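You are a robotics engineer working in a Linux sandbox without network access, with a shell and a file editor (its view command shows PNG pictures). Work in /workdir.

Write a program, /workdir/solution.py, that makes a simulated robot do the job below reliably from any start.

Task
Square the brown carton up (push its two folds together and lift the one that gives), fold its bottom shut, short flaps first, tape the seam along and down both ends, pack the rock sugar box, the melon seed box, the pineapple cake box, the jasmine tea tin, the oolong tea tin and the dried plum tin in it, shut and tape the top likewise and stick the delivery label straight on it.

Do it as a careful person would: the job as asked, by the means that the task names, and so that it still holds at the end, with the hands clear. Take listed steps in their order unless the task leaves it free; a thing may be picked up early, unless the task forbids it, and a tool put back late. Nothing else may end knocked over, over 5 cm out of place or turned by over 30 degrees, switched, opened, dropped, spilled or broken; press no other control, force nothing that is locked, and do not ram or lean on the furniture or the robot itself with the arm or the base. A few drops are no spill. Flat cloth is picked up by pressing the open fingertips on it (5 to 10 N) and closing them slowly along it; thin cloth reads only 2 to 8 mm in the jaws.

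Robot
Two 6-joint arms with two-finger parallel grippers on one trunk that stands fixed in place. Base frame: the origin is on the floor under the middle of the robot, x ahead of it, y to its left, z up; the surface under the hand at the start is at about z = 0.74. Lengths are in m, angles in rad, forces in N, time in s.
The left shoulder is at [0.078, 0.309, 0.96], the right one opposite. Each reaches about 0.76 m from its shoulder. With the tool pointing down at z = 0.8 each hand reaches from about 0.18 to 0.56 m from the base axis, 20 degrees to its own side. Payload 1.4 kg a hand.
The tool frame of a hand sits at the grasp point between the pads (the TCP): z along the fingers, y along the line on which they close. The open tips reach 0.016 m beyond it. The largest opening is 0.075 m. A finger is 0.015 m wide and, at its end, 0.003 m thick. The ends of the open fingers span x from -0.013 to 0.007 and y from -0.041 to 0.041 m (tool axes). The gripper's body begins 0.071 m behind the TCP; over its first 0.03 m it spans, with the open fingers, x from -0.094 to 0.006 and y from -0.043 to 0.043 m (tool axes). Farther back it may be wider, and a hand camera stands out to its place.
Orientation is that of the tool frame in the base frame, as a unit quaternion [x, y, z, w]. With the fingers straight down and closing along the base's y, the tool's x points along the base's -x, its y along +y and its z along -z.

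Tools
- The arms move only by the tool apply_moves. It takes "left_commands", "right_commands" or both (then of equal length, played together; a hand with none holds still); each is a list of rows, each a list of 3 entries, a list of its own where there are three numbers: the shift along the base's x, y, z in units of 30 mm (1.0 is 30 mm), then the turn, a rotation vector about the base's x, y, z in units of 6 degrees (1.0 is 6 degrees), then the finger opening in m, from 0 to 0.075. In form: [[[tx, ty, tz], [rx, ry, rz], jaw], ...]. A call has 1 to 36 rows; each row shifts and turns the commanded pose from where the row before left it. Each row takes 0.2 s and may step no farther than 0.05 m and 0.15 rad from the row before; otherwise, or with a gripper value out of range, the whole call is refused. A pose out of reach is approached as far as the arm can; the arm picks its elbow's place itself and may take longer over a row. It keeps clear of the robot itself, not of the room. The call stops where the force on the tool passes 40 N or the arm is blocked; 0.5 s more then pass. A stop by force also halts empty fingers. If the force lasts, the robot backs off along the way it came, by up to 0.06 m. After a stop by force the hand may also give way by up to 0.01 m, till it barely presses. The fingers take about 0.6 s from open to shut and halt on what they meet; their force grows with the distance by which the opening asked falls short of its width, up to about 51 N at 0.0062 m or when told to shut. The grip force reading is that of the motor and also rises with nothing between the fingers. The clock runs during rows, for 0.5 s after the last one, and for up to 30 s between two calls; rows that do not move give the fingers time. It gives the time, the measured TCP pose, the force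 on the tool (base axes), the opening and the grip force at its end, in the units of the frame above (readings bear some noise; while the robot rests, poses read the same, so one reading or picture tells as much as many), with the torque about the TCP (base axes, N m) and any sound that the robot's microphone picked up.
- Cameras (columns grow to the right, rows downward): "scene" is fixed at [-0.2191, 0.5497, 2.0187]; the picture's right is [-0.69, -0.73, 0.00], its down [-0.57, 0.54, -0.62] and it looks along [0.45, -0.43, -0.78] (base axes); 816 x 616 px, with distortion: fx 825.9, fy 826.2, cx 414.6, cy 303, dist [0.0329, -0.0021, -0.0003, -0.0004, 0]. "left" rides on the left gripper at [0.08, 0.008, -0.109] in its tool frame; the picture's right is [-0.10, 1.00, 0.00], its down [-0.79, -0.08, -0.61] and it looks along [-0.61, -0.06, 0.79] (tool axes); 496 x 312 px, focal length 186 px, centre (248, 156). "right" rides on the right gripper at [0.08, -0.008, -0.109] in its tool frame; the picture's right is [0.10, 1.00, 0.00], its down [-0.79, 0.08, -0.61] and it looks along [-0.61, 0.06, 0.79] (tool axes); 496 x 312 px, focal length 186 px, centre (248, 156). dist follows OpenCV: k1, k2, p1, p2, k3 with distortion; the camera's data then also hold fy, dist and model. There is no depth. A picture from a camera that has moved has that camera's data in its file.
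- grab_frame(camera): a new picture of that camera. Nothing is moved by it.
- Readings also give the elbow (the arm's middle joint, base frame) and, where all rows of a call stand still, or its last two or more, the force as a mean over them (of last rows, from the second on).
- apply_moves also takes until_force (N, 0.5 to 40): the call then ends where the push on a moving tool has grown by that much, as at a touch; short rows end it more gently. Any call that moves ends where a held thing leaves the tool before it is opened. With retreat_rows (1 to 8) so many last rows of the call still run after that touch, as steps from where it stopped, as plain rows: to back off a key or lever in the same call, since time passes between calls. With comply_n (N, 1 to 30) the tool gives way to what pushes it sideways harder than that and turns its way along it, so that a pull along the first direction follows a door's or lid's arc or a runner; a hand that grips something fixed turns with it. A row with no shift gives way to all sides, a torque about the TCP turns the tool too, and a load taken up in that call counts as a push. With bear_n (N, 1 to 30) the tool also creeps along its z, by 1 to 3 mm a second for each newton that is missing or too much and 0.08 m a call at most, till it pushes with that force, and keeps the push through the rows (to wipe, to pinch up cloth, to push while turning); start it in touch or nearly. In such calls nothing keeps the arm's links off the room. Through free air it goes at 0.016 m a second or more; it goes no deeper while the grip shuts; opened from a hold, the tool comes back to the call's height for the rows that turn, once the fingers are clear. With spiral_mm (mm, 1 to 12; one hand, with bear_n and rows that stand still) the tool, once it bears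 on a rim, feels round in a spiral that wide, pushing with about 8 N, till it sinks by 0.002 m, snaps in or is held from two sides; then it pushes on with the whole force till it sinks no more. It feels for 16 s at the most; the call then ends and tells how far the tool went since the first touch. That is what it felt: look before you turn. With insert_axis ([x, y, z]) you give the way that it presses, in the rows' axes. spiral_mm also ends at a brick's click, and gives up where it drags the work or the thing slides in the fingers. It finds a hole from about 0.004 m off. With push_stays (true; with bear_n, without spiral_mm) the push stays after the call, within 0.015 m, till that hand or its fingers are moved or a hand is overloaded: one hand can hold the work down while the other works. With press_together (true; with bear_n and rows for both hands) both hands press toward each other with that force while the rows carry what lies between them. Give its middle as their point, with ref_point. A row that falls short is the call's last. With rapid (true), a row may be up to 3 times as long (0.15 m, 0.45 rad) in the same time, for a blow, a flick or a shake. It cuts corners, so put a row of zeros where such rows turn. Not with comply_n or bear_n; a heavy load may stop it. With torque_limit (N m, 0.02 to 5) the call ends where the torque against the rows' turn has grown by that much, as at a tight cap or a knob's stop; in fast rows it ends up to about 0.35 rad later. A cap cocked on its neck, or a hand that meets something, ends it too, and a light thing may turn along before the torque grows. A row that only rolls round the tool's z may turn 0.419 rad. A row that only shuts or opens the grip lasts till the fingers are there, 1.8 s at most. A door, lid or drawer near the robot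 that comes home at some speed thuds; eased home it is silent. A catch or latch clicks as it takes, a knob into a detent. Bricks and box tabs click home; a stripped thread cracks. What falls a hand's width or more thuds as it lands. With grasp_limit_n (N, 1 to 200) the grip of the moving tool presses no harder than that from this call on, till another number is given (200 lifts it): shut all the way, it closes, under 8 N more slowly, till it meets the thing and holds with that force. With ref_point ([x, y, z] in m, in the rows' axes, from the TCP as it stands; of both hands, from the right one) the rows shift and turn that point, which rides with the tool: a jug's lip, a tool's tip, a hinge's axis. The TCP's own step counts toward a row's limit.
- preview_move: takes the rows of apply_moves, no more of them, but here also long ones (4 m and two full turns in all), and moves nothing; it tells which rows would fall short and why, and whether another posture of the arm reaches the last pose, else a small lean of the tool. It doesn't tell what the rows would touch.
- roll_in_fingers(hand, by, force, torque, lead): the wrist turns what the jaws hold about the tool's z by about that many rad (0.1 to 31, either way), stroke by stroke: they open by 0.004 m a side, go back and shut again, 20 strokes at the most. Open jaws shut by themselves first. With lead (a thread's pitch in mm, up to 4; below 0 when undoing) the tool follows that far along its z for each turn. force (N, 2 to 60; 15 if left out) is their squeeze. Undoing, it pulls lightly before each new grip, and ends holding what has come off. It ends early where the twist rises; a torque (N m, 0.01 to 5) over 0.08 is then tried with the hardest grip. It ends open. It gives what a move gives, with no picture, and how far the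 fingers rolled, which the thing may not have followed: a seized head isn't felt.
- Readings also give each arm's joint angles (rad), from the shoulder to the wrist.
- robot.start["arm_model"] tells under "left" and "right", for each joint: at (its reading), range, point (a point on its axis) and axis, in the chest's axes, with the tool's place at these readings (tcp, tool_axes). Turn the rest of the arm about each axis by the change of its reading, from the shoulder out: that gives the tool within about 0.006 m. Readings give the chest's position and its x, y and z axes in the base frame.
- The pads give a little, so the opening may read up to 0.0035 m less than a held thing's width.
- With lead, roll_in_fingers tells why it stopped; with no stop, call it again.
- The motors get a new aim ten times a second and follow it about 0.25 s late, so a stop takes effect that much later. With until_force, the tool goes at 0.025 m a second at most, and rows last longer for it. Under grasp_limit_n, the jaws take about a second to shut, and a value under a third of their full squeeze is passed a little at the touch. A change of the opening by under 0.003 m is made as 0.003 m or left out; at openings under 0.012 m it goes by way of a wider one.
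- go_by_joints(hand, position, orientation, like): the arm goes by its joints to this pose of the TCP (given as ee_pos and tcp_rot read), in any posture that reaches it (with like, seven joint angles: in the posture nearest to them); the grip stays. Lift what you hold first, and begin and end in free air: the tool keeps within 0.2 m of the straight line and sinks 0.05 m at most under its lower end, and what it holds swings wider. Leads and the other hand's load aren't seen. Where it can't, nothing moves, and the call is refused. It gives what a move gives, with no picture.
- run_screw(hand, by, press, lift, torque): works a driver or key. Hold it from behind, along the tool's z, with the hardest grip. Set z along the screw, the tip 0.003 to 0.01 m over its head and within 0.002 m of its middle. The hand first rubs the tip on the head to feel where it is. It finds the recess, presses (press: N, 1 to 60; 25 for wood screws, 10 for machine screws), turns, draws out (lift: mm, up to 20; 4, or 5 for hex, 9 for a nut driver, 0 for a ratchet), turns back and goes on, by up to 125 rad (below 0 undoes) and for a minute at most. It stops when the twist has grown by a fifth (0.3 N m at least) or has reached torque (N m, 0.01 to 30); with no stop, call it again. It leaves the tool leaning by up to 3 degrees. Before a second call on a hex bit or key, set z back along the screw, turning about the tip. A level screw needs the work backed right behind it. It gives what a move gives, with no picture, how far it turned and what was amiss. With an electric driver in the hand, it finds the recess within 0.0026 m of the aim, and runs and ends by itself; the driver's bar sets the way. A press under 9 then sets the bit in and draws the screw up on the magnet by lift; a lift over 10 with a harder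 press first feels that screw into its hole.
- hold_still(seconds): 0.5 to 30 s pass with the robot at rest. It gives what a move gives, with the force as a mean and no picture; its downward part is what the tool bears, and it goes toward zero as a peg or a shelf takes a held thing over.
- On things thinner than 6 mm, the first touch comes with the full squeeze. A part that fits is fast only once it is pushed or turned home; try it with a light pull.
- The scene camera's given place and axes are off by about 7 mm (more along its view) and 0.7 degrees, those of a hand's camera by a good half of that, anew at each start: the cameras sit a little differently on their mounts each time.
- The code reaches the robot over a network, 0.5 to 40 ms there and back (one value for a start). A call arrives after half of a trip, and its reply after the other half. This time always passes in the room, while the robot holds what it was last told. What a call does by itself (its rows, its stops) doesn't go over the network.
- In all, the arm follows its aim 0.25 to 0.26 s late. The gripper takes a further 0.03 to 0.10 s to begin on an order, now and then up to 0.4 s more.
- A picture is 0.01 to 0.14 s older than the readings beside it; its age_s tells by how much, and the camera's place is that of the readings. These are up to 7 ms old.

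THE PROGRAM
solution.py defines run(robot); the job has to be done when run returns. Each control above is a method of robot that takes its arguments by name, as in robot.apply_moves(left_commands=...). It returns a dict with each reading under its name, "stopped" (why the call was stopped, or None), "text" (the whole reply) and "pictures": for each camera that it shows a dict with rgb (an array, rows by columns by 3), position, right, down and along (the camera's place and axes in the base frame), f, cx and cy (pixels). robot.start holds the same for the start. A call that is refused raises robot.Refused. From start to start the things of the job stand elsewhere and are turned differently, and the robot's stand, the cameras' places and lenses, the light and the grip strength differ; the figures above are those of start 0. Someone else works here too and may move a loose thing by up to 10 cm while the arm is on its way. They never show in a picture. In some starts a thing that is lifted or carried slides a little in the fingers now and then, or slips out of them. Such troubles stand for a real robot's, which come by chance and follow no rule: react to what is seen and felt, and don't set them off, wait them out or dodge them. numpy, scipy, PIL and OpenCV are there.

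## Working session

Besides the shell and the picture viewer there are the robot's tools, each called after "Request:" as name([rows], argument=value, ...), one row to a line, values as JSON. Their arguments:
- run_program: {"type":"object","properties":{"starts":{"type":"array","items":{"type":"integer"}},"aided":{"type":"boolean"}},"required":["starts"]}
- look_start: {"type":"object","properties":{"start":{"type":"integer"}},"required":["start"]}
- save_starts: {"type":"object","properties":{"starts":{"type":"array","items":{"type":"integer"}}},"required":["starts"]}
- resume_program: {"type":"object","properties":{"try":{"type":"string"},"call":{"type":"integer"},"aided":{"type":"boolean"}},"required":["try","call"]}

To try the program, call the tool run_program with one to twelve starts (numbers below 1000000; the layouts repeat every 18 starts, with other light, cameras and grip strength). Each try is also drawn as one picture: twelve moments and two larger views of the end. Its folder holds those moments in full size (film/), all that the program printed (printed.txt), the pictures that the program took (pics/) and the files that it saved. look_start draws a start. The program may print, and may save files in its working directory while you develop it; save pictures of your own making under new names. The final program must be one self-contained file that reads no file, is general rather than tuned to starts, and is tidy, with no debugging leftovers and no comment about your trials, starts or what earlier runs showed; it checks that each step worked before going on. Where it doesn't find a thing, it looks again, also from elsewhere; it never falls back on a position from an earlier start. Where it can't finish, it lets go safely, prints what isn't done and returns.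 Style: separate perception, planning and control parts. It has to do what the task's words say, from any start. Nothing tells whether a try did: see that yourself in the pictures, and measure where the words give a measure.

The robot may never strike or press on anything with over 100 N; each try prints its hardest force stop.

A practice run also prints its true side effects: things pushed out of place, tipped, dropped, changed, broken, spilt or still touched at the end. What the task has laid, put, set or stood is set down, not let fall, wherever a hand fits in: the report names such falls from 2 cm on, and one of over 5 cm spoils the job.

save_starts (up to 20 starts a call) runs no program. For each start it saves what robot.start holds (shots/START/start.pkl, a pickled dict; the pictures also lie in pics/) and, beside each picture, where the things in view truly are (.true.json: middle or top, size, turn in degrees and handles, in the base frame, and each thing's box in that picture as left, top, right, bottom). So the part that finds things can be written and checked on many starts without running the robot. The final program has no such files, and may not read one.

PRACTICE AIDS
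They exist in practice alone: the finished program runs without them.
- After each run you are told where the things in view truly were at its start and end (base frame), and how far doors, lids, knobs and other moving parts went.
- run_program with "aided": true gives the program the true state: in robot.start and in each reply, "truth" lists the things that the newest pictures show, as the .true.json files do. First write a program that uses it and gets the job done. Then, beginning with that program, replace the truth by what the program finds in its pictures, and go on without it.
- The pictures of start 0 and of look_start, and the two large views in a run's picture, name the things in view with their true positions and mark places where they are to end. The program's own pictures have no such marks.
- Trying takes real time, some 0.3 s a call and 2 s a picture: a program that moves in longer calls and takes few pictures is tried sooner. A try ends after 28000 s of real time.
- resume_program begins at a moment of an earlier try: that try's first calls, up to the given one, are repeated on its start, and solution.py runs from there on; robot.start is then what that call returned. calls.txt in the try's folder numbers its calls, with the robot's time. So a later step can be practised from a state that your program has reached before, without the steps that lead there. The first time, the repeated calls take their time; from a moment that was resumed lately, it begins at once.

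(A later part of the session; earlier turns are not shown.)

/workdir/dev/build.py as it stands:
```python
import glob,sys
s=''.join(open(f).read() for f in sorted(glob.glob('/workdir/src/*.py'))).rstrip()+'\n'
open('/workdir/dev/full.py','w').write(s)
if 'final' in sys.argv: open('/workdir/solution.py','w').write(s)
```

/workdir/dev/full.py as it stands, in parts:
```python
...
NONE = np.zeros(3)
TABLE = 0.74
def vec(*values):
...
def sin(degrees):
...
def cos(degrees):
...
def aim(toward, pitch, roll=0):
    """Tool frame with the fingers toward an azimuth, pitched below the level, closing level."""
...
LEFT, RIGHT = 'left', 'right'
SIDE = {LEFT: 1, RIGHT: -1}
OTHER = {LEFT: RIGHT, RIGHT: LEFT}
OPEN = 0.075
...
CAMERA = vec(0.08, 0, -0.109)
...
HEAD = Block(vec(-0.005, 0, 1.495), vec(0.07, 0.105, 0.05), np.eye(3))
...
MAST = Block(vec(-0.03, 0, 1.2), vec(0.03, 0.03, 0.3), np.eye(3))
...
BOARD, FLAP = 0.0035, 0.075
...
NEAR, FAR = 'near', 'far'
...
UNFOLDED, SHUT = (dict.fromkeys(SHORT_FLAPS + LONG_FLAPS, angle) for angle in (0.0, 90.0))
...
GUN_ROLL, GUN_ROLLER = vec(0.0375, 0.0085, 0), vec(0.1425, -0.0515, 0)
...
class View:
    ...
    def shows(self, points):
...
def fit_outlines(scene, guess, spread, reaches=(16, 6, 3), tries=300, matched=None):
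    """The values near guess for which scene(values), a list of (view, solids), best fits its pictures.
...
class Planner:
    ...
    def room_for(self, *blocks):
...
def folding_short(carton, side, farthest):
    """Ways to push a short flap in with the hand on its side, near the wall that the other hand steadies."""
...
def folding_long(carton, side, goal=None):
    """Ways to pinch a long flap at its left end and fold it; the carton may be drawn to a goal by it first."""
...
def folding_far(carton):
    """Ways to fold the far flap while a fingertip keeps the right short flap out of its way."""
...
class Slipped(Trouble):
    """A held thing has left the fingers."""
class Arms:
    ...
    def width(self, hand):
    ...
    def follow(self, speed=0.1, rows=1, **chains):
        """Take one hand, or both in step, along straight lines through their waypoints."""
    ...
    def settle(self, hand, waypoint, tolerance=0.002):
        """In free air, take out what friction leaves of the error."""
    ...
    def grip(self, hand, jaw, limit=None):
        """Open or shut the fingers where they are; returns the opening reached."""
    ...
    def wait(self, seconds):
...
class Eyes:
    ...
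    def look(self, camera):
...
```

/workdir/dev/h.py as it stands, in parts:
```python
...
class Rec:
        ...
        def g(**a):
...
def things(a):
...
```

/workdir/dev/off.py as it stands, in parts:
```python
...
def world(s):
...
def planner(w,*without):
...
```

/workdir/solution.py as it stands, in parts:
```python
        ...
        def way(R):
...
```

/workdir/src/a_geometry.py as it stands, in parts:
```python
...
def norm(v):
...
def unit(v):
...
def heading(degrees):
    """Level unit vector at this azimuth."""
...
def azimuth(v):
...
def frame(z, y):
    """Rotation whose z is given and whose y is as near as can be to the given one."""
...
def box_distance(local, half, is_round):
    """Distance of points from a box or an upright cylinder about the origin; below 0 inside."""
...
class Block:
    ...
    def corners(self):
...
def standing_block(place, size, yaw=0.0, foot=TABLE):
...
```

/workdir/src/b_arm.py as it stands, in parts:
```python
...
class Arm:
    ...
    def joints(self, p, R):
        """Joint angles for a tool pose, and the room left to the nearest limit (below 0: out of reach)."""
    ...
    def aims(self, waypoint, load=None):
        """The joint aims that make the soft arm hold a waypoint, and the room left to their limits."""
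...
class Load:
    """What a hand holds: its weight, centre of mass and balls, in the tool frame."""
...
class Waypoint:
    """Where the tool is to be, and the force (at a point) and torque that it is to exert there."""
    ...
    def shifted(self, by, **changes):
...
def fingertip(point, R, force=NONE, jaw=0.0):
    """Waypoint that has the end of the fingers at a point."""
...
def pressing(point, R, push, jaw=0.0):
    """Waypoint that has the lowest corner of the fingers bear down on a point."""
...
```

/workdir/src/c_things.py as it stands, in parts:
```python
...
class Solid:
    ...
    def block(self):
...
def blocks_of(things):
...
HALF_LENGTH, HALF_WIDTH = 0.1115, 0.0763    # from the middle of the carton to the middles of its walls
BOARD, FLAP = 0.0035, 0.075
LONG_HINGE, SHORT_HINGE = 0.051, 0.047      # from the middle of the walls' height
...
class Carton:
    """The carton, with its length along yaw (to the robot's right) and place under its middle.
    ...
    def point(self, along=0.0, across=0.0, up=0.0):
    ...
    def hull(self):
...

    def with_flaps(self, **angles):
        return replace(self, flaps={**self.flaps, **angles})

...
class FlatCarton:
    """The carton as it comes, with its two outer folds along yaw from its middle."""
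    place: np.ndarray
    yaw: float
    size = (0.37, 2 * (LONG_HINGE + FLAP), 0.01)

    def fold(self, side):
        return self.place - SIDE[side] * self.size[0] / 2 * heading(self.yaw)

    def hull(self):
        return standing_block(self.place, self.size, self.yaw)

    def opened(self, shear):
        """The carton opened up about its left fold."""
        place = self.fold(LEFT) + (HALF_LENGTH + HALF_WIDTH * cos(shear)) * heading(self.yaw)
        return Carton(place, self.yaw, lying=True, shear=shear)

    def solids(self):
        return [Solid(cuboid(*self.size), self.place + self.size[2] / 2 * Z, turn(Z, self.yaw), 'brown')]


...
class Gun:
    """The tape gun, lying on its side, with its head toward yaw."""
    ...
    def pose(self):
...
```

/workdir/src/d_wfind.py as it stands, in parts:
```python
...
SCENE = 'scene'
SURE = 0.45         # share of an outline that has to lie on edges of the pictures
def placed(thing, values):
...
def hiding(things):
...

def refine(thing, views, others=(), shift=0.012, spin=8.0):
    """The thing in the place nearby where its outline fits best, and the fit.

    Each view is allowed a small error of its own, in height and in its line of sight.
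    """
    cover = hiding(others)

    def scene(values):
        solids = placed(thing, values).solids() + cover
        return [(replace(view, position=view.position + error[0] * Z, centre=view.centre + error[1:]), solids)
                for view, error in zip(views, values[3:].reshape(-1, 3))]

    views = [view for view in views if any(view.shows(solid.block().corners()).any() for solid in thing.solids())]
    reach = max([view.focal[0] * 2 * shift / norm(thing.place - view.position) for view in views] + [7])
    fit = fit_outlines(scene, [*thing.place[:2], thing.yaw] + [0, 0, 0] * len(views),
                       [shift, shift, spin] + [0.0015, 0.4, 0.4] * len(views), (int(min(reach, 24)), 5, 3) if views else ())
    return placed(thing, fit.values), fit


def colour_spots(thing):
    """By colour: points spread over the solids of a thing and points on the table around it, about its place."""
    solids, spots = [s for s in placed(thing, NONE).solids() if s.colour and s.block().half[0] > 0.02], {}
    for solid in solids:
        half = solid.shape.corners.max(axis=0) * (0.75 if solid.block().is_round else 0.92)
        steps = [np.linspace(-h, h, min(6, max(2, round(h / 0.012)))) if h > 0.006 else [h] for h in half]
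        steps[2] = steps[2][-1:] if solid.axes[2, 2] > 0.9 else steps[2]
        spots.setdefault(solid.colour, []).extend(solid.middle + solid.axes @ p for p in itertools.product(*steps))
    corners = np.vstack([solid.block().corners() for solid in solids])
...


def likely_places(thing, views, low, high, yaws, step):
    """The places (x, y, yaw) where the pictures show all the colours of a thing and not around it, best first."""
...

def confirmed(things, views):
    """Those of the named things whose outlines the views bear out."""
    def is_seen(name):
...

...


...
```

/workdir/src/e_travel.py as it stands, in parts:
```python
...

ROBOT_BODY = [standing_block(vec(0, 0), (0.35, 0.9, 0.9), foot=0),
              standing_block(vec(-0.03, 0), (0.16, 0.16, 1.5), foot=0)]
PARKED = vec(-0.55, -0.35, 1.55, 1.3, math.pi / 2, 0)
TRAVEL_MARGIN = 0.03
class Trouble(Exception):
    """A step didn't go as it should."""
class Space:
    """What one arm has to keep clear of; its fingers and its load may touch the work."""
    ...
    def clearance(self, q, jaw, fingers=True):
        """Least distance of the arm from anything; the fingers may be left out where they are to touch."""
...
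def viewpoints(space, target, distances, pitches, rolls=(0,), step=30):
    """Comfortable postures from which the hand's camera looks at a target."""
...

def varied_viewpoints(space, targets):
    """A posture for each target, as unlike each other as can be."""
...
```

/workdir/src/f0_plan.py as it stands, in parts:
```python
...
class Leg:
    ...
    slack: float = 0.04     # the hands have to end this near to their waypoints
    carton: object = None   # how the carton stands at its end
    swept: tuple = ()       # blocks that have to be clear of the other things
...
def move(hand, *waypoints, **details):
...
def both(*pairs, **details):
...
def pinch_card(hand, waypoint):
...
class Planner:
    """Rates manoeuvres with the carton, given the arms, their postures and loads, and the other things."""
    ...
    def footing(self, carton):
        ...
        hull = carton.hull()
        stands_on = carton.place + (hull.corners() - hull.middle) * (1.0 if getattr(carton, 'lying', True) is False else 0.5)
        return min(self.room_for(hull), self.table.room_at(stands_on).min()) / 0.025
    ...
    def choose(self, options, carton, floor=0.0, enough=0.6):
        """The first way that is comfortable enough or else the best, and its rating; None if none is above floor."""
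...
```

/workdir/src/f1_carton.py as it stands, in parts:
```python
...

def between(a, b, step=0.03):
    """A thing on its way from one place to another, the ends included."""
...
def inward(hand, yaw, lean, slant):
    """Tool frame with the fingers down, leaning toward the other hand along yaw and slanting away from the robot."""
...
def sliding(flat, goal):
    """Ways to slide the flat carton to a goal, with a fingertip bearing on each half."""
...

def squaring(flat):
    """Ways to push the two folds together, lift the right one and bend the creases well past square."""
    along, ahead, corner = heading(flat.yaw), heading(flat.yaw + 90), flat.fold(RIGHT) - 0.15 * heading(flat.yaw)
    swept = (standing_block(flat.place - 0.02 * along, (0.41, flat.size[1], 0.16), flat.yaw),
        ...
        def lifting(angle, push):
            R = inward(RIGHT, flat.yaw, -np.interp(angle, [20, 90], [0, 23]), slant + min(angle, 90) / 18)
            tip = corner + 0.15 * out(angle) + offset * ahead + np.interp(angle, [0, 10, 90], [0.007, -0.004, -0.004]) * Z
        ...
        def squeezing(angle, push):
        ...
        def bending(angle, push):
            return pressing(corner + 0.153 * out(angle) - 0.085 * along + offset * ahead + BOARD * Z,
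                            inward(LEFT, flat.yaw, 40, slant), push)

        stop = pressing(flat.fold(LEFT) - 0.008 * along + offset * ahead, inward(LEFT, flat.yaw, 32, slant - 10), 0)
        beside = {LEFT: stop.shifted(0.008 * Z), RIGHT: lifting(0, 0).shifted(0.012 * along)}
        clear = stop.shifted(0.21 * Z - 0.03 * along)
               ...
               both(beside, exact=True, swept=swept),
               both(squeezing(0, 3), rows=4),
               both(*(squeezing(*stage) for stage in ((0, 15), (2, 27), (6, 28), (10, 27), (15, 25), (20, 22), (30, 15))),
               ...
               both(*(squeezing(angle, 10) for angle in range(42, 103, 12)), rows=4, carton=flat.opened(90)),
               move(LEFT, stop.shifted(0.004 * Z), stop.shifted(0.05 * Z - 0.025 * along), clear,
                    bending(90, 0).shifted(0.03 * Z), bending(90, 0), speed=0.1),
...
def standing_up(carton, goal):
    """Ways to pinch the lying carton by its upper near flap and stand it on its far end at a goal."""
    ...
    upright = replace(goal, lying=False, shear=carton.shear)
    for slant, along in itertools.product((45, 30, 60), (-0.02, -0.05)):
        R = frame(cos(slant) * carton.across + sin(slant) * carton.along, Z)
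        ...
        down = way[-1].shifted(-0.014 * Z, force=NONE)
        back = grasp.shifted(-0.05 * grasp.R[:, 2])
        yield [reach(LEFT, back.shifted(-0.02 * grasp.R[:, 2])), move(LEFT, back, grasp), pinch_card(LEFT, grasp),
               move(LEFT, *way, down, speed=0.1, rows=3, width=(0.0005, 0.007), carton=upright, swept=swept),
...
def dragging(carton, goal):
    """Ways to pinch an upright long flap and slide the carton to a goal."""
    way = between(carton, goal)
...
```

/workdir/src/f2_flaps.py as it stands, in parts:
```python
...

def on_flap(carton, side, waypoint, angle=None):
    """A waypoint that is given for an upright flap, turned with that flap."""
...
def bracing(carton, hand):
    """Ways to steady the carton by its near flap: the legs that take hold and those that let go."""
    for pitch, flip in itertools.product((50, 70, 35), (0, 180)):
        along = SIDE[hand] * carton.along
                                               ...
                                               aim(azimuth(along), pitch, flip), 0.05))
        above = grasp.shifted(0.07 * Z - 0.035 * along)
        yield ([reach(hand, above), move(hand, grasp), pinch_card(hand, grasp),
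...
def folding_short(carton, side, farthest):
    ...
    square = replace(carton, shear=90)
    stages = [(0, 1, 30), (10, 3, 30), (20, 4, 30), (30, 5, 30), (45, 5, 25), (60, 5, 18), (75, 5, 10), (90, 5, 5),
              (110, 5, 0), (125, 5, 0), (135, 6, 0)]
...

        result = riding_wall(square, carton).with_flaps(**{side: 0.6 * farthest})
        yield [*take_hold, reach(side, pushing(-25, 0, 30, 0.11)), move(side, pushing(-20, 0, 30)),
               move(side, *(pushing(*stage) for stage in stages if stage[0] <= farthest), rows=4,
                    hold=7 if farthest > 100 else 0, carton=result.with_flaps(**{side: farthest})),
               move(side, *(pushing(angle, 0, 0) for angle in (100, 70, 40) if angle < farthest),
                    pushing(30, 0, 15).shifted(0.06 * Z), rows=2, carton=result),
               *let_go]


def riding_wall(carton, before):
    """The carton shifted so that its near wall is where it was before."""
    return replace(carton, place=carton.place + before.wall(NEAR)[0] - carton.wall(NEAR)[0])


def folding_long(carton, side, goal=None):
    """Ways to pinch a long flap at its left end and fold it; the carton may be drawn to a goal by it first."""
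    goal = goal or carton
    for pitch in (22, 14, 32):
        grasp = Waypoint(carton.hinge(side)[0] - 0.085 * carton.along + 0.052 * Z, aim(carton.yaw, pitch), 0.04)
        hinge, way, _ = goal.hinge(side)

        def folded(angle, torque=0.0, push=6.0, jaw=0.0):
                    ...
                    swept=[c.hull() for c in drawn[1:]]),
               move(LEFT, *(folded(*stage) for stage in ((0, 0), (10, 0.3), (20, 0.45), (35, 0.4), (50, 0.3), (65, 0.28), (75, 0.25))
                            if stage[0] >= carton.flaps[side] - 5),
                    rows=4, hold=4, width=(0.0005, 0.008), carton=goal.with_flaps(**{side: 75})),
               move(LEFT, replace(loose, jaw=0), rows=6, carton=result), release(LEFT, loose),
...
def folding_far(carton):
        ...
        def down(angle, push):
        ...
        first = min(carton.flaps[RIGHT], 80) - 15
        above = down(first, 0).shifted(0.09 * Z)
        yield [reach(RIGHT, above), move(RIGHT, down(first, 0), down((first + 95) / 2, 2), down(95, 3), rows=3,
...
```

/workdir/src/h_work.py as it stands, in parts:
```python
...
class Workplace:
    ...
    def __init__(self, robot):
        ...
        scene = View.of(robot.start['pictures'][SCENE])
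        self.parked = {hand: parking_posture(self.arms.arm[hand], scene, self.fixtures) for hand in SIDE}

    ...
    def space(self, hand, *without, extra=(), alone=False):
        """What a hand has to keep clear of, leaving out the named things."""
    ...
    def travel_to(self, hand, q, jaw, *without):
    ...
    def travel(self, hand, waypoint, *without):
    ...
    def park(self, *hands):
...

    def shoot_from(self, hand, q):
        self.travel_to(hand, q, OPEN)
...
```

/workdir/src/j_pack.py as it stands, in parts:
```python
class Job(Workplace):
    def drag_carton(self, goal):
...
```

View /workdir/v/a.png

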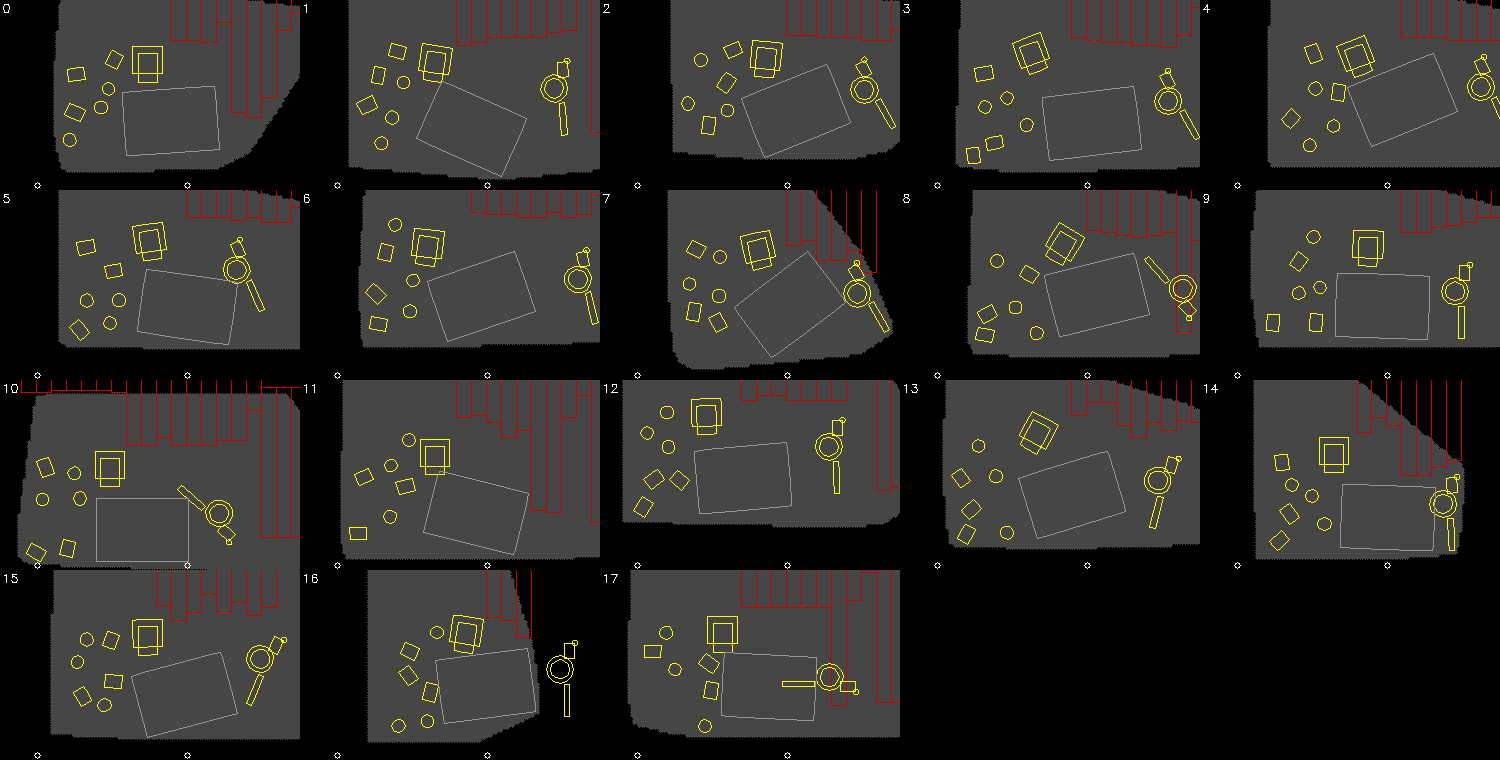

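```bash
cd /workdir; cat > dev/ed.py <<'E'
def sub(f,a,b):
    f='/workdir/src/'+f if '/' not in f else f
    s=open(f).read(); assert s.count(a)==1,(f,s.count(a),a[:60]); open(f,'w').write(s.replace(a,b))
def cut(f,a,z,b):
    """replace from the start of a up to the start of z (end of file if z is None)"""
    f='/workdir/src/'+f if '/' not in f else f
    s=open(f).read(); assert s.count(a)==1,(f,s.count(a),a[:60]); i=s.index(a); j=len(s) if z is None else s.index(z,i+1); open(f,'w').write(s[:i]+b+s[j:])
E
cd dev; python3 - <<'E'
from ed import *
cut('d_wfind.py','def refine(','def colour_spots','''def fit_thing(make, guess, spread, views, others):
    """The thing, made from values that begin with its place, whose outline fits best; and the fit.

    Each view is allowed a small error of its own, in height and in its line of sight.
    """
    cover, thing, size = hiding(others), make(guess), len(guess)

    def scene(values):
        solids = make(values).solids() + cover
        return [(replace(view, position=view.position + error[0] * Z, centre=view.centre + error[1:]), solids)
                for view, error in zip(views, values[size:].reshape(-1, 3))]

    views = [view for view in views if any(view.shows(solid.block().corners()).any() for solid in thing.solids())]
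    reach = max([view.focal[0] * 2 * spread[0] / norm(thing.place - view.position) for view in views] + [7])
    fit = fit_outlines(scene, [*guess] + [0, 0, 0] * len(views), [*spread] + [0.0015, 0.4, 0.4] * len(views),
                       (int(min(reach, 24)), 5, 3) if views else ())
    return make(fit.values), fit


def refine(thing, views, others=(), shift=0.012, spin=8.0):
    """The thing in the place nearby where its outline fits best, and the fit."""
    return fit_thing(functools.partial(placed, thing), [*thing.place[:2], thing.yaw], [shift, shift, spin], views, others)


''')
sub('d_wfind.py','''def confirmed(things, views):''','''def refine_carton(carton, views, others):
    """Like refine, but the carton's shear and the angles of its folded flaps are fitted as well."""
    if isinstance(carton, FlatCarton):
        return refine(carton, views, others)

    def make(values):
        return replace(placed(carton, values), shear=values[3], flaps=dict(zip(carton.flaps, np.minimum(values[4:8], 110))))

    rigid = carton.taped or max(carton.flaps.values()) > 30
    return fit_thing(make, [*carton.place[:2], carton.yaw, carton.shear, *carton.flaps.values()],
                     [0.012, 0.012, 5, 1 if rigid else 7] + [8 if 5 < angle < 88 else 2 for angle in carton.flaps.values()],
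                     views, others)


def find_carton(guesses, views, others):
    """The carton in the likeliest of several shapes, near their places or a little way off; None if it isn't seen."""
    def worth(pair):
        return pair[1].found * pair[1].share

    found, fit = max((refine_carton(guess, views, others) for guess in guesses), key=worth)
    if fit.share < SURE + 0.05:
        moved = [refine_carton(placed(guess, values), views, others) for guess in guesses
                 for values in itertools.islice(likely_places(guess, views, guess.place - 0.16, guess.place + 0.16,
                                                              guess.yaw + np.arange(-48, 49, 8), 0.016), 1)]
        found, fit = max([(found, fit)] + moved, key=worth)
    found, fit = refine_carton(found, views, others)
    return found if fit.share > SURE and fit.spread[:2].max() < 0.002 else None


def confirmed(things, views):''')
sub('e_travel.py','''def varied_viewpoints(''','''def watching(space, target, scene, start):
    """A near posture that looks at a target from another side than the scene camera, and leaves it in its view."""
    to_scene = unit(scene - target)

    def score(q):
        balls = space.arm.balls(q, OPEN)
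        off_line = np.linalg.norm(np.cross(balls[:, :3] - target, to_scene), axis=1) - balls[:, 3]
        p, R = space.arm.pose(q)
        return 10 * min(off_line.min(), 0.15) - max(0.5, unit(p + R @ CAMERA - target) @ to_scene) - 0.05 * norm(q - start)

    return max(viewpoints(space, target, (0.3, 0.37), (50, 70, 90), (-40, 0, 40)), key=score, default=None)


def varied_viewpoints(''')
sub('h_work.py','''        self.parked = {hand''','''        self.scene_camera = scene.position
        self.parked = {hand''')
sub('h_work.py','''    def shoot_from(self''','''    def planner(self, *without):
        """A planner for work on the carton that begins with the arms parked."""
        return Planner(self.arms.arm, self.parked, self.arms.load,
                       blocks_of(self.others('carton', *without)) + self.fixtures, self.table)

    def perform(self, legs):
        """Go through the legs of a manoeuvre, checking after each that the hands did as planned."""
        arms = self.arms
        for leg in legs:
            if leg.speed:
                arms.follow(leg.speed, leg.rows, **leg.chains)
            for hand, (*_, waypoint) in leg.chains.items():
                if not leg.speed:
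                    self.travel(hand, waypoint)
                if leg.exact:
                    arms.settle(hand, waypoint)
                if norm(arms.pose(hand)[0] - waypoint.p) > leg.slack:
                    raise Trouble(f'the {hand} hand is not where it should be')
                if leg.width and not leg.width[0] < arms.width(hand) < leg.width[1]:
                    raise Slipped(f'the {hand} hand does not hold what it should')
            if leg.hold:
                arms.wait(leg.hold)
            self.things['carton'] = leg.carton or self.things['carton']

    def manoeuvre(self, options, what):
        legs, _ = self.planner().choose(options, self.things['carton'])
        if legs is None:
            raise Trouble(f'no way to {what}')
        self.perform(legs)

    def inspect(self, *guesses):
        """See how the carton stands: as believed or as one of the guesses. Both hands must be free."""
        carton, others, views = self.things['carton'], self.others('carton'), []
        target = carton.hull().middle
        for hand in (RIGHT, LEFT):
            self.park(OTHER[hand])
            q = watching(self.space(hand), target, self.scene_camera, self.arms.joints(hand))
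            self.travel_to(hand, self.parked[hand] if q is None else q, OPEN)
            views += [self.eyes.look(hand), self.eyes.look(SCENE)]
            found = find_carton([carton, *guesses], views, others)
            if found is not None:
                self.things['carton'] = found
                self.park(hand)
                return found
        raise Trouble('the carton is not to be seen as it should be')

    def shoot_from(self''')
# squaring from a part-open carton
cut('f1_carton.py','def squaring(flat):','    along, ahead','''def squaring(flat, start=0.0):
    """Ways to push the two folds together, lift the right one and bend the creases well past square.

    The carton may stand open by some angle at the start.
    """
''')
sub('f1_carton.py','RIGHT: lifting(0, 0).shifted(0.012 * along)}','RIGHT: lifting(start, 0).shifted((0.012 + start / 4000) * along)}')
cut('f1_carton.py','''               both(squeezing(0, 3), rows=4),''','''               move(LEFT, stop.shifted(0.004''','''               both(squeezing(start, 3), rows=4),
               both(*(squeezing(*stage) for stage in SQUEEZE if stage[0] >= start), rows=4, carton=flat.opened(90)),
''')
sub('f1_carton.py','''def between(a''','''# The angle of the right wall, and the push along it that keeps the carton opening.
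SQUEEZE = [(0, 15), (2, 27), (6, 28), (10, 27), (15, 25), (20, 22), (30, 15), (42, 12), (54, 10), (66, 10), (78, 10),
           (90, 10), (100, 9)]


def between(a''')
sub('c_things.py','''    def with_flaps(self, **angles):''','''    def flattened(self):
        """The lying carton pressed flat about its left fold."""
        return FlatCarton(self.point(FlatCarton.size[0] / 2 - HALF_LENGTH - HALF_WIDTH * cos(self.shear)), self.yaw)

    def with_flaps(self, **angles):''')
sub('c_things.py','''    size = (0.37, 2 * (LONG_HINGE + FLAP), 0.01)
''','''    size = (0.37, 2 * (LONG_HINGE + FLAP), 0.01)
    lying, shear = True, 0.0

    def flattened(self):
        return self
''')
sub('f0_plan.py',"(1.0 if getattr(carton, 'lying', True) is False else 0.5)","(0.5 if carton.lying else 1.0)")
sub('j_pack.py','class Job(Workplace):','class Job(Setting):')
E
cat > ../src/i_setup.py <<'E'
# ======================================================================================
# The job: setting the carton up
# ======================================================================================

MIDDLE = vec(0.39, -0.14, TABLE)        # where both hands work well on the carton


class Setting(Workplace):
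    def square_up(self):
        carton = self.things['carton']
        if isinstance(carton, FlatCarton):
            station, _ = self.planner().station(carton, replace(carton, place=MIDDLE - 0.04 * Y, yaw=-85), range(-105, -64, 5),
                                                lambda flat: [(squaring(flat), flat)])
            if station is not carton:
                self.manoeuvre(sliding(carton, station), 'slide the carton')
                carton = self.inspect()
        flat = carton.flattened()
        self.manoeuvre(squaring(flat, carton.shear), 'square the carton up')
        if self.inspect(flat, *(flat.opened(shear) for shear in (20, 45, 70))).shear < 68:
            raise Trouble('the carton is not square yet')


E
cd ..; python3 dev/build.py; cd dev; cat > t1.py <<'E'
from off import *
# kinematic maps, empty table
w=world(3); w.things={'gun':Gun(vec(0.5,-1.2,TABLE),0)}; w.fixtures=[]; P=planner(w)
def chart(name,make,work,yaws):
    print(name); t0=time.time()
    for x in np.arange(0.54,0.27,-0.04):
        print(f'{x:.2f}',' | '.join(''.join((lambda r:'.' if r<=0 else str(min(9,int(10*r))))(P.choose(*work(make(vec(x,y,TABLE),yaw)),0,0.9)[1]) for y in np.arange(0.04,-0.37,-0.04)) for yaw in yaws))
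    print('yaws',yaws,'y 0.04..-0.36',round(time.time()-t0))
if __name__=='__main__':
    chart('squaring',FlatCarton,lambda c:(squaring(c),c),(-105,-90,-75,-60))
    chart('sliding',FlatCarton,lambda c:(sliding(c,c),c),(-114,-90,-75,-53))
    L=lambda p,y:Carton(p,y,True,shear=80)
    chart('standing',L,lambda c:(standing_up(c,c),c),(-105,-90,-75,-60))
E
python3 t1.py
```

```text
squaring
0.54 ........... | ........... | ......11... | ..111111...
0.50 ........... | ........... | ......111.. | ...01111...
0.46 ........... | ........... | .......11.. | ....01111..
0.42 ........... | .........0. | .......011. | ...........
0.38 ........... | .........00 | ........11. | ...........
0.34 ........... | ..........1 | ........... | ...........
0.30 ........... | ........... | ........... | ...........
yaws (-105, -90, -75, -60) y 0.04..-0.36 21
sliding
0.54 9961....... | 99999995... | 99999984... | ...........
0.50 999981..... | 999999996.. | 9999999993. | 48999993...
0.46 99999970... | 9999999996. | 99999999992 | 999999990..
0.42 999999992.. | 99999999994 | 99999999999 | 999999996..
0.38 9999999552. | 99999999999 | 99999999999 | 8888888880.
0.34 ........... | 99999999999 | 44444444441 | ...........
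0.30 ........... | 22222222222 | ........... | ...........
yaws (-114, -90, -75, -53) y 0.04..-0.36 3
standing
0.54 ........... | ........... | 121........ | 7777770....
0.50 ........... | ........... | 025672..... | 99977743...
0.46 ........... | ..01....... | 55434410... | 77440......
0.42 ........... | ........... | ........... | ...........
0.38 ........... | ........... | ........... | ...........
0.34 ........... | ........... | ........... | ...........
0.30 ........... | ........... | ........... | ...........
yaws (-105, -90, -75, -60) y 0.04..-0.36 2
```

```bash
cd /workdir/dev; cat >> h.py <<'E'
def diag(P,legs,carton,lim=0.5):
    balls,work=dict(P.resting),blocks_of([carton])
    for i,leg in enumerate(legs):
        later=work if leg.carton is None else blocks_of([leg.carton]); bad={}
        if leg.swept and P.room_for(*leg.swept)/0.02<lim: print(' leg',i,'swept',round(P.room_for(*leg.swept),3))
        for k,ws in enumerate(zip(*leg.chains.values())):
            for h,w in zip(leg.chains,ws):
                s=Space(P.arms[h],P.blocks+work*(leg.speed==0),balls[OTHER[h]],P.loads[h],work if later is work else ())
                q=s.arm.joints(w.p,w.R)[0]; qa,room=s.arm.aims(w,s.load); b=balls[h]=s.arm.balls(q,w.jaw,s.load); c=s.clearance(q,w.jaw,leg.speed==0)
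                if room/0.3<min(lim,bad.get(h+'q',(9,))[0]): bad[h+'q']=(room/0.3,f'#{k} q {np.degrees(q).round()} aim {np.degrees(qa).round()}')
                if c/0.02<min(lim,bad.get(h+'c',(9,))[0]):
                    b=b[:-4]; g=box_distance((b[None,:,:3]-s.middles[:,None])@s.axes,s.halves[:,None],s.rounds)-b[:,3]; m=np.unravel_index(np.abs(g-c).argmin(),g.shape)
                    o=np.linalg.norm(b[:,None,:3]-s.others[:,:3],axis=-1)-b[:,3:]-s.others[:,3]
                    bad[h+'c']=(c/0.02,f'#{k} '+(f'block {m[0]} {s.middles[m[0]].round(2)} ball {m[1]}/{len(b)}' if abs(g[m]-c)<1e-9 else f'other arm {np.unravel_index(o.argmin(),o.shape)}'.replace('np.int64','') if abs(o.min()-c)<1e-9 else f'table/self ball {(b[:,2]-b[:,3]).argmin()}'))
        for k,(v,t) in bad.items(): print(f' leg {i} {k} {v:.2f} {t}')
        work=later
E
cat > t2.py <<'E'
from t1 import *
c=FlatCarton(vec(0.41,-0.2,TABLE),-86); diag(P,next(squaring(c)),c)
c=Carton(vec(0.41,-0.15,TABLE),-88,True,shear=80); print('stand'); diag(P,next(standing_up(c,c)),c)
E
python3 t2.py
```

```text
 leg 5 leftc -0.99 #3 other arm ((22), (37))
 leg 6 leftc -0.79 #0 other arm ((37), (37))
 leg 7 leftc 0.42 #0 other arm ((37), (37))
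 leg 7 rightc -0.33 #0 other arm ((37), (37))
stand
 leg 0 leftc -0.52 #0 block 29 [0.   0.   0.45] ball 19/44
 leg 1 leftc -0.58 #0 block 17 [0.   0.   0.45] ball 19/44
 leg 2 leftc -0.14 #0 block 17 [0.   0.   0.45] ball 22/44
 leg 3 leftq -0.72 #3 q [ 40.  64.  13.  67.  58. -38.] aim [ 40.  63.  13.  66.  58. -38.]
 leg 4 leftq -0.52 #0 q [ 40.  65.  13.  66.  58. -38.] aim [ 40.  65.  13.  66.  58. -38.]
 leg 5 leftq -0.91 #0 q [ 38.  58.  13.  74.  57. -40.] aim [ 38.  58.  13.  74.  57. -40.]
```

```bash
cd /workdir/dev; cat > ../src/f3_tape.py <<'E'
# ======================================================================================
# Planning: the tape gun
# ======================================================================================

GUN_WEIGHT, GUN_BALANCE = 4.3, vec(0.03, 0.005, 0)
GUN_BALLS = np.array([[*(GUN_ROLL + 0.026 * heading(a)), 0.03] for a in range(0, 360, 60)]
                     + [[u, -0.0185, 0, 0.016] for u in (-0.14, -0.115, -0.09)]
                     + [[0.105, -0.02, 0, 0.029], [0.128, -0.037, 0, 0.026]])
ROLLER_RADIUS = 0.011


@dataclass
class GunGrip:
    """How the right hand holds the gun: the pose of the tool in the gun's frame."""
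    p: np.ndarray
    R: np.ndarray

    def load(self):
        return Load(GUN_WEIGHT, (GUN_BALANCE - self.p) @ self.R,
                    np.column_stack([(GUN_BALLS[:, :3] - self.p) @ self.R, GUN_BALLS[:, 3]]))

    def waypoint(self, p, R, **details):
        """The hand's waypoint for a pose of the gun."""
        return Waypoint(p + R @ self.p, R @ self.R, **details)

    def gun_pose(self, p, R):
        return p - R @ self.R.T @ self.p, R @ self.R.T

    def rolling(self, roller, onward, rise, force=NONE):
        """Waypoint for the roller's place, the level way that it goes and the handle's angle above that way."""
        head, side = -cos(rise) * onward - sin(rise) * Z, np.cross(Z, onward)
        R = np.column_stack([head, np.cross(side, head), side])
        return self.waypoint(roller - R @ GUN_ROLLER, R, force=force, point=roller)


# For taping, the hand's camera has to be on the side of the gun's head.
TAPING_GRIP = GunGrip(vec(-0.046, -0.0185, -0.008), aim(180, 100))
PLAIN_GRIP = GunGrip(vec(-0.035, -0.0185, -0.008), aim(0, 80))


def taping(carton, grip):
    """Ways to tape the seam from right to left, in three parts: up the right end, along the top and down the left end.

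    The left hand holds the flaps shut and steadies the carton; each part ends with the tape still whole.
    """
    top, onward = carton.top() + 0.0008 * Z, -carton.along
    end = HALF_LENGTH + BOARD / 2 + ROLLER_RADIUS
    shut = carton.with_flaps(**SHUT)

    def roller(x, z, rise, forward=0.0, down=0.0):
        return grip.rolling(top + x * onward + z * Z, onward, rise, forward * onward - down * Z)

    for pitch, swing in itertools.product((52, 42, 64), (45, 30, 60)):
        def flaps(z, push, jaw):
            return fingertip(top + 0.045 * onward + z * Z, aim(carton.yaw, pitch), -push * (Z + 0.12 * onward), jaw)

        def edge(push, across=0.064, up=0.0):
            return pressing(top + across * carton.across + 0.02 * onward + up * Z, aim(carton.yaw - swing, pitch - 4), push)

        yield [
            reach(RIGHT, roller(-end - 0.035, 0.03, 100)), move(RIGHT, roller(-end - 0.02, -0.052, 100), exact=True),
            reach(LEFT, flaps(0.09, 0, OPEN)),
            move(LEFT, flaps(0.047, 0, OPEN), flaps(0.035, 3, 0.065), flaps(0.02, 8, 0.05), flaps(0.003, 11, 0.05),
                 rows=4, slack=0.015, carton=shut),
            move(RIGHT, roller(-end, -0.052, 100), roller(-end, -0.052, 100, 4.5), roller(-end, -0.026, 100, 4.5),
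                 roller(-end, 0, 100, 4.5), rows=4, sound='rip'),
            move(RIGHT, roller(-end, 0.026, 95), roller(-0.1, 0.023, 90), roller(-0.1, ROLLER_RADIUS, 85, 0, 6),
                 *(roller(x, ROLLER_RADIUS, 80, 1, 7) for x in (-0.075, -0.05)), rows=4, sound='rip'),
            move(LEFT, flaps(0.005, 0, 0.05), flaps(0.05, 0, 0.05).shifted(0.03 * onward), rows=3),
            move(LEFT, edge(0, up=0.04), edge(0), edge(7), rows=4),
            move(RIGHT, *(roller(x, ROLLER_RADIUS, 75, 1, 7) for x in (-0.025, 0, 0.025, 0.05, 0.075)),
                 roller(0.1, ROLLER_RADIUS, 60, 1, 7), rows=4, sound='rip'),
            move(RIGHT, roller(0.108, 0.014, 45, 0, 1), roller(end + 0.013, 0.014, 35), roller(end + 0.013, -0.01, 30), rows=4),
            move(LEFT, edge(0), edge(0, up=0.02), edge(0, 0.035, 0.02), edge(0, 0.035), edge(13, 0.035), rows=3),
            move(RIGHT, roller(end, -0.01, 30, -2), *(roller(end, z, 30, -4.5) for z in (-0.01, -0.03, -0.05, -0.062)),
                 rows=4, sound='rip'),
            move(RIGHT, *(roller(end, -0.062, rise, -4) for rise in (38, 44, 50, 56, 62)), rows=4),
            move(RIGHT, roller(end + 0.025, -0.055, 55), roller(end + 0.04, 0.04, 70), rows=4),
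            move(LEFT, edge(0, 0.035), edge(0, 0.06, 0.06), rows=3)]


E
python3 - <<'E'
from ed import *
sub('f0_plan.py','''    carton: object = None ''','''    sound: str = None       # what has to be heard during it
    carton: object = None ''')
sub('f1_carton.py','''    for slant, along in itertools.product((45, 30, 60), (-0.02, -0.05)):''','''    for slant, along in ((45, -0.02), (60, -0.045), (74, -0.06)):''')
sub('f1_carton.py','''        back = grasp.shifted(-0.05 * grasp.R[:, 2])
        yield [reach(LEFT, back.shifted(-0.02 * grasp.R[:, 2])), move(LEFT, back, grasp), pinch_card(LEFT, grasp),''','''        back = grasp.shifted(-0.05 * grasp.R[:, 2] - 0.0005 * (slant - 45) * carton.across)
        yield [reach(LEFT, back.shifted(-0.015 * grasp.R[:, 2])), move(LEFT, back, grasp), pinch_card(LEFT, grasp),''')
sub('f1_carton.py','[20, 90], [0, 23]), slant','[20, 90], [0, 15]), slant')
sub('f1_carton.py','''- 0.085 * along + offset * ahead + BOARD * Z,
                            inward(LEFT, flat.yaw, 40, slant), push)''','''- 0.1 * along + BOARD * Z,
                            inward(LEFT, flat.yaw, 48, slant), push)''')
E
cd ..; python3 dev/build.py; cd dev; cat > t2.py <<'E'
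from t1 import *
c=FlatCarton(vec(0.41,-0.2,TABLE),-86); diag(P,next(squaring(c)),c)
c=Carton(vec(0.41,-0.15,TABLE),-88,True,shear=80); print('stand'); diag(P,list(standing_up(c,replace(c,place=vec(0.39,-0.12,TABLE),yaw=-55)))[1],c)
c=Carton(vec(0.40,-0.14,TABLE),-55,shear=80)
for n,o in (('R',folding_short(c,RIGHT,135)),('L',folding_short(c,LEFT,135))): print(n); diag(P,P.choose(o,c,-3)[0],c)
c=Carton(vec(0.42,-0.17,TABLE),-45).with_flaps(left=83,right=83); print('far'); diag(P,P.choose(folding_far(c),c,-3)[0],c)
c=c.with_flaps(far=45); print('near'); diag(P,P.choose(folding_long(c,NEAR),c,-3)[0],c)
c=c.with_flaps(near=45); P.loads=dict(left=None,right=TAPING_GRIP.load()); print('tape'); diag(P,P.choose(taping(c,TAPING_GRIP),c,-3)[0],c)
c=replace(c,taped=True); print('tape top'); diag(P,P.choose(taping(c,TAPING_GRIP),c,-3)[0],c)
E
python3 t2.py
```

```text
stand
 leg 0 leftc -0.79 #0 block 29 [0.   0.   0.45] ball 19/44
 leg 1 leftc -0.62 #0 block 17 [0.   0.   0.45] ball 21/44
 leg 2 leftc -0.08 #0 block 17 [0.   0.   0.45] ball 22/44
R
 leg 4 rightq -0.42 #0 q [-15.  32.  58.  95.  48. -61.] aim [-15.  32.  58.  95.  48. -61.]
L
 leg 0 rightq -0.77 #0 q [   6.   17.   71.  101.   73. -120.] aim [   6.   17.   71.  101.   73. -120.]
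 leg 1 rightq 0.20 #0 q [  12.   12.   94.   82.   72. -115.] aim [  12.   12.   94.   82.   72. -115.]
 leg 2 rightq 0.20 #0 q [  12.   12.   94.   82.   72. -115.] aim [  12.   12.   94.   82.   72. -115.]
 leg 3 rightq 0.20 #0 q [  12.   12.   94.   82.   72. -115.] aim [  12.   12.   94.   82.   72. -115.]
 leg 6 leftq 0.02 #8 q [52. 54. 39. 85. 95. 87.] aim [52. 56. 40. 88. 96. 87.]
 leg 6 leftc 0.13 #9 other arm ((37), (22))
 leg 7 leftq -0.99 #2 q [ 61.  56.  20. 105. 110.  96.] aim [ 61.  56.  20. 105. 110.  96.]
 leg 7 leftc 0.16 #1 other arm ((37), (22))
 leg 8 rightq 0.20 #0 q [  12.   12.   94.   82.   72. -115.] aim [  12.   12.   94.   82.   72. -115.]
 leg 9 rightq 0.20 #0 q [  12.   12.   94.   82.   72. -115.] aim [  12.   12.   94.   82.   72. -115.]
 leg 10 rightq -0.77 #0 q [   6.   17.   71.  101.   73. -120.] aim [   6.   17.   71.  101.   73. -120.]
far
 leg 0 rightq 0.35 #0 q [ 11.  20.  66.  82. 107.  55.] aim [ 11.  20.  66.  82. 107.  55.]
 leg 10 rightq 0.35 #1 q [ 11.  20.  66.  82. 107.  55.] aim [ 11.  20.  66.  82. 107.  55.]
near
tape
 leg 8 rightc 0.34 #4 other arm ((36), (21))
 leg 9 rightc -0.78 #2 block 18 [-0.03  0.    0.75] ball 49/55
 leg 11 rightc -0.22 #0 block 18 [-0.03  0.    0.75] ball 49/55
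 leg 14 leftq 0.27 #1 q [ 40.  50.  34.  65.  59. -42.] aim [ 40.  50.  34.  65.  59. -42.]
tape top
 leg 8 rightc 0.34 #4 other arm ((36), (21))
 leg 9 rightc -0.78 #2 block 18 [-0.03  0.    0.75] ball 49/55
 leg 11 rightc -1.01 #4 block 17 [0.   0.   0.45] ball 30/55
 leg 11 rightq 0.13 #4 q [ 87.  26. 156. -86. 140. -54.] aim [ 85.  26. 156. -85. 145. -61.]
 leg 12 rightc -0.01 #0 block 17 [0.   0.   0.45] ball 32/55
```

```bash
cd /workdir/dev; python3 - <<'E'
from ed import *
cut('e_travel.py','ROBOT_BODY =','PARKED =','''ROBOT_BODY = [standing_block(vec(0, 0), (0.31, 0.82, 0.9), foot=0), replace(MAST, half=MAST.half + 0.01), HEAD]
''')
sub('f2_flaps.py','itertools.product((50, 70, 35), (0, 180))','itertools.product((50, 70, 35, 95), (0, 180))')
sub('f2_flaps.py',"above = grasp.shifted(0.07 * Z - 0.035 * along)","above = grasp.shifted(0.055 * Z - 0.02 * along)")
cut('f2_flaps.py','    stages = [(0, 1, 30)','def riding_wall','''    result = riding_wall(square, carton).with_flaps(**{side: 0.6 * farthest})
    for (take_hold, let_go), slant in itertools.product(bracing(carton, OTHER[side]), (20, 30, None)):
        def pushing(angle, push, lean=None, radius=0.06):
            stance = riding_wall(replace(carton, shear=np.interp(angle, [0, 30], [carton.shear, 90])), carton)
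            hinge, way, into = stance.hinge(side)
            out, onward = cos(angle) * Z + sin(angle) * into, cos(angle) * into - sin(angle) * Z
            tip = hinge + SIDE[side] * np.interp(angle, [45, 75], [0.05, 0.026]) * way + radius * out - 0.005 * onward
            lean = np.interp(angle, [30, 60, 110], [30, 18, 4]) if lean is None else lean
            if slant is None:
                return fingertip(tip - 0.006 * onward, aim(azimuth(SIDE[side] * carton.along), 68 - 0.8 * lean), push * onward)
            return fingertip(tip, inward(side, carton.yaw, lean, slant - np.interp(angle, [40, 90], [0, 15])), push * onward)

        yield [*take_hold, reach(side, pushing(-30, 0, 30, 0.095)), move(side, pushing(-20, 0)),
               move(side, *(pushing(*stage) for stage in SHORT_PUSH if stage[0] <= farthest), rows=4,
                    hold=7 if farthest > 100 else 0, carton=result.with_flaps(**{side: farthest})),
               move(side, *(pushing(angle, 0) for angle in (100, 70, 40) if angle < farthest),
                    pushing(25, 0, 30, 0.1), rows=2, carton=result),
               *let_go]


''')
sub('f2_flaps.py','def on_flap(','''# A flap's angle, with the push on a short flap or the torque on a long one that takes it there.
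SHORT_PUSH = [(0, 1), (10, 3), (20, 4), (30, 5), (45, 5), (60, 5), (75, 5), (92, 5), (110, 5), (125, 5), (135, 6)]
LONG_TWIST = [(0, 0), (10, 0.3), (20, 0.45), (35, 0.4), (50, 0.3), (65, 0.28), (75, 0.25)]


def on_flap(''')
cut('f2_flaps.py','''               move(LEFT, *(folded(*stage)''','''                    rows=4, hold=4''','''               move(LEFT, *(folded(*stage) for stage in LONG_TWIST if stage[0] >= min(carton.flaps[side] - 5, 75)),
''')
sub('f2_flaps.py','above = down(first, 0).shifted(0.09 * Z)','above = down(first, 0).shifted(0.075 * Z)')
E
cd ..; python3 dev/build.py; cd dev; cat > t2.py <<'E'
from t1 import *
import sys
U=lambda p,y:Carton(p,y,shear=85)
Ys=(-90,-75,-60,-45)
if sys.argv[1]=='a':
  chart('squaring',FlatCarton,lambda c:(squaring(c),c),(-105,-90,-75,-60))
  chart('standing',lambda p,y:Carton(p,y,True,shear=80),lambda c:(standing_up(c,replace(c,place=vec(0.39,-0.1,TABLE),yaw=-60)),c),(-105,-90,-75,-60))
  chart('right',U,lambda c:(folding_short(c,RIGHT,135),c),Ys)
  chart('left',U,lambda c:(folding_short(c,LEFT,135),c),Ys)
else:
  U=lambda p,y:Carton(p,y).with_flaps(left=83,right=83)
  chart('far',U,lambda c:(folding_far(c),c),Ys)
  chart('near',U,lambda c:(folding_long(c,NEAR),c),(-75,-60,-45,-30))
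  P.loads=dict(left=None,right=TAPING_GRIP.load())
  for t in (0,1): chart('tape',lambda p,y:Carton(p,y,taped=t).with_flaps(left=88,right=88,near=45,far=45),lambda c:(taping(c,TAPING_GRIP),c),(-75,-60,-45,-30))
E
(python3 t2.py a > /tmp/a.txt &  python3 t2.py b > /tmp/b.txt; wait); paste /tmp/a.txt /tmp/b.txt | expand -t 64
```

```text
squaring                                                        far
0.54 ........... | .4689660... | 669999961.. | 666666664..      0.54 ........... | ........... | ........... | ...........
0.50 ..46663.... | 169999862.. | 6999999960. | 9999999961.      0.50 ..10....... | ........... | ........010 | .......011.
0.46 .2346666... | 6679999962. | 9999999996. | 9999999996.      0.46 .25420..... | .......1234 | .....023455 | ....0245666
0.42 .12356866.. | 56689999960 | 99999999994 | 45646446451      0.42 0555420012. | 110..012456 | ....0245777 | ...03567777
0.38 ...0236866. | 34668999996 | 79999999996 | ...........      0.38 45555211135 | .1310113567 | ....1356777 | ..024677776
0.34 ......47765 | 01345999997 | ........... | ...........      0.34 22345211235 | ..121123577 | ..011356777 | ..135677770
0.30 ..........0 | ...02699999 | ........... | ...........      0.30 ...25210135 | ...32112467 | ..111246776 | .01222221..
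yaws (-105, -90, -75, -60) y 0.04..-0.36 19                     yaws (-90, -75, -60, -45) y 0.04..-0.36 11
standing                                                        near
0.54 99977777775 | 69999777777 | 99999977775 | 9999997755.      0.54 ..24799993. | 59999999997 | 9999999999. | 999999996..
0.50 47898777777 | 05999987777 | 79999987775 | 999999877..      0.50 ..258999994 | 59999999999 | 99999999993 | 567999999..
0.46 04579977777 | .0799997777 | 59999997777 | 99999944...      0.46 .0369999999 | 58999999999 | 88899999997 | 5556899992.
0.42 ..046677777 | ........... | ........... | 111111.....      0.42 .0379999999 | 57999999999 | 55568999997 | 5555699993.
0.38 .......1455 | ........... | ........... | ...........      0.38 .0489999999 | 38889999999 | 55555788886 | 234555551..
0.34 ........... | ........... | ........... | ...........      0.34 .0469999999 | .6556777777 | 2444444444. | ..23333....
0.30 ........... | ........... | ........... | ...........      0.30 .0489999999 | ..44444444. | ..2331112.. | ...........
yaws (-105, -90, -75, -60) y 0.04..-0.36 3                      yaws (-75, -60, -45, -30) y 0.04..-0.36 5
right                                                           tape
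0.54 .4999960... | .05861..... | ........... | ...........      0.54 ........... | ........... | ........... | ...........
0.50 999999991.. | 5999951.... | .1......... | ...........      0.50 ........... | ........... | ..0111..... | ...........
0.46 9999999961. | 9999973.... | 9952....... | ...........      0.46 ........... | ........... | ..149411... | 1221.......
0.42 9999999951. | 99999840... | 99951...... | ...........      0.42 ........... | ........... | ..167851... | ..114......
0.38 9999999730. | 99999840... | 99973...... | 52.........      0.38 ........... | .....111... | .......1... | ...........
0.34 999998741.. | 9999962.... | 999840..... | 962........      0.34 ........... | ........... | ........... | ...........
0.30 99944310... | 9999740.... | 999840..... | 9851.......      0.30 ........... | ........... | ........... | ...........
yaws (-90, -75, -60, -45) y 0.04..-0.36 21                      yaws (-75, -60, -45, -30) y 0.04..-0.36 21
left                                                            tape
0.54 961........ | ........... | ........... | ...........      0.54 ........... | ........... | ...111..... | ...........
0.50 9996....... | 52......... | ........... | ...........      0.50 ........... | ........... | ..0331..... | .01........
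0.46 999972..... | 85200...... | ........... | ...........      0.46 ........... | ........... | ..2221..... | ...........
0.42 9999742.... | 985212..... | ...01...... | ....0......      0.42 ........... | .....111... | ........... | ...........
0.38 99997420... | 996322..... | 211223..... | ..1122.....      0.38 ........... | ........... | ........... | ...........
0.34 9999631.... | 9974221.... | 5322330.... | 012311.....      0.34 ........... | ........... | ........... | ...........
0.30 999952.0... | 9984101.... | 7422223.... | .0.........      0.30 ........... | ........... | ........... | ...........
yaws (-90, -75, -60, -45) y 0.04..-0.36 26                      yaws (-75, -60, -45, -30) y 0.04..-0.36 24
```

```bash
cd /workdir/dev; cat > t3.py <<'E'
from t1 import *
def D(n,o,c,lim=0.45):
    print(n,c.place[:2],c.yaw); o=list(o); b=P.choose(o,c,-3)[0]; print(' option',[i for i,x in enumerate(o) if x is b]); diag(P,b,c,lim)
if __name__=='__main__':
  c=Carton(vec(0.38,-0.22,TABLE),-85,shear=85); D('L',folding_short(c,LEFT,135),c)
  P.loads=dict(left=None,right=TAPING_GRIP.load())
  for x,y,yaw,t in ((0.44,-0.15,-55,1),(0.42,-0.22,-55,1),(0.42,-0.15,-68,1),(0.38,-0.12,-58,1)):
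    c=Carton(vec(x,y,TABLE),yaw,taped=t).with_flaps(left=88,right=88,near=45,far=45); D('tape',taping(c,TAPING_GRIP),c,0.3)
E
python3 t3.py
```

```text
L [ 0.38 -0.22] -85
 option [11]
 leg 0 rightq 0.05 #0 q [-21.   3.  99.  87.  72.  62.] aim [-21.   3.  99.  87.  72.  62.]
 leg 10 rightq 0.05 #0 q [-21.   3.  99.  87.  72.  62.] aim [-21.   3.  99.  87.  72.  62.]
tape [ 0.44 -0.15] -55
 option [3]
tape [ 0.42 -0.22] -55
 option [1]
 leg 8 rightc 0.05 #3 other arm ((39), (22))
 leg 11 rightq 0.29 #4 q [ 81.  27. 153. -83. 144. -53.] aim [ 80.  26. 154. -82. 149. -60.]
 leg 11 rightc -0.03 #4 block 17 [0.   0.   0.45] ball 34/55
 leg 12 rightc 0.04 #4 other arm ((37), (28))
 leg 14 leftq 0.30 #1 q [ 44.  59.  35.  50.  64. -33.] aim [ 44.  59.  35.  50.  64. -33.]
tape [ 0.42 -0.15] -68
 option [4]
 leg 8 rightc 0.15 #5 other arm ((41), (40))
 leg 9 rightc 0.01 #1 other arm ((23), (44))
 leg 12 rightc 0.16 #4 other arm ((37), (28))
 leg 13 rightc -0.97 #1 other arm ((43), (40))
 leg 14 leftc -0.97 #0 other arm ((40), (43))
tape [ 0.38 -0.12] -58
 option [0]
 leg 9 rightc 0.19 #1 other arm ((41), (44))
 leg 11 rightc -1.01 #4 block 17 [0.   0.   0.45] ball 30/55
 leg 12 rightc 0.01 #0 block 17 [0.   0.   0.45] ball 32/55
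 leg 13 rightc -0.12 #1 other arm ((41), (41))
 leg 14 leftc -0.12 #0 other arm ((41), (41))
```

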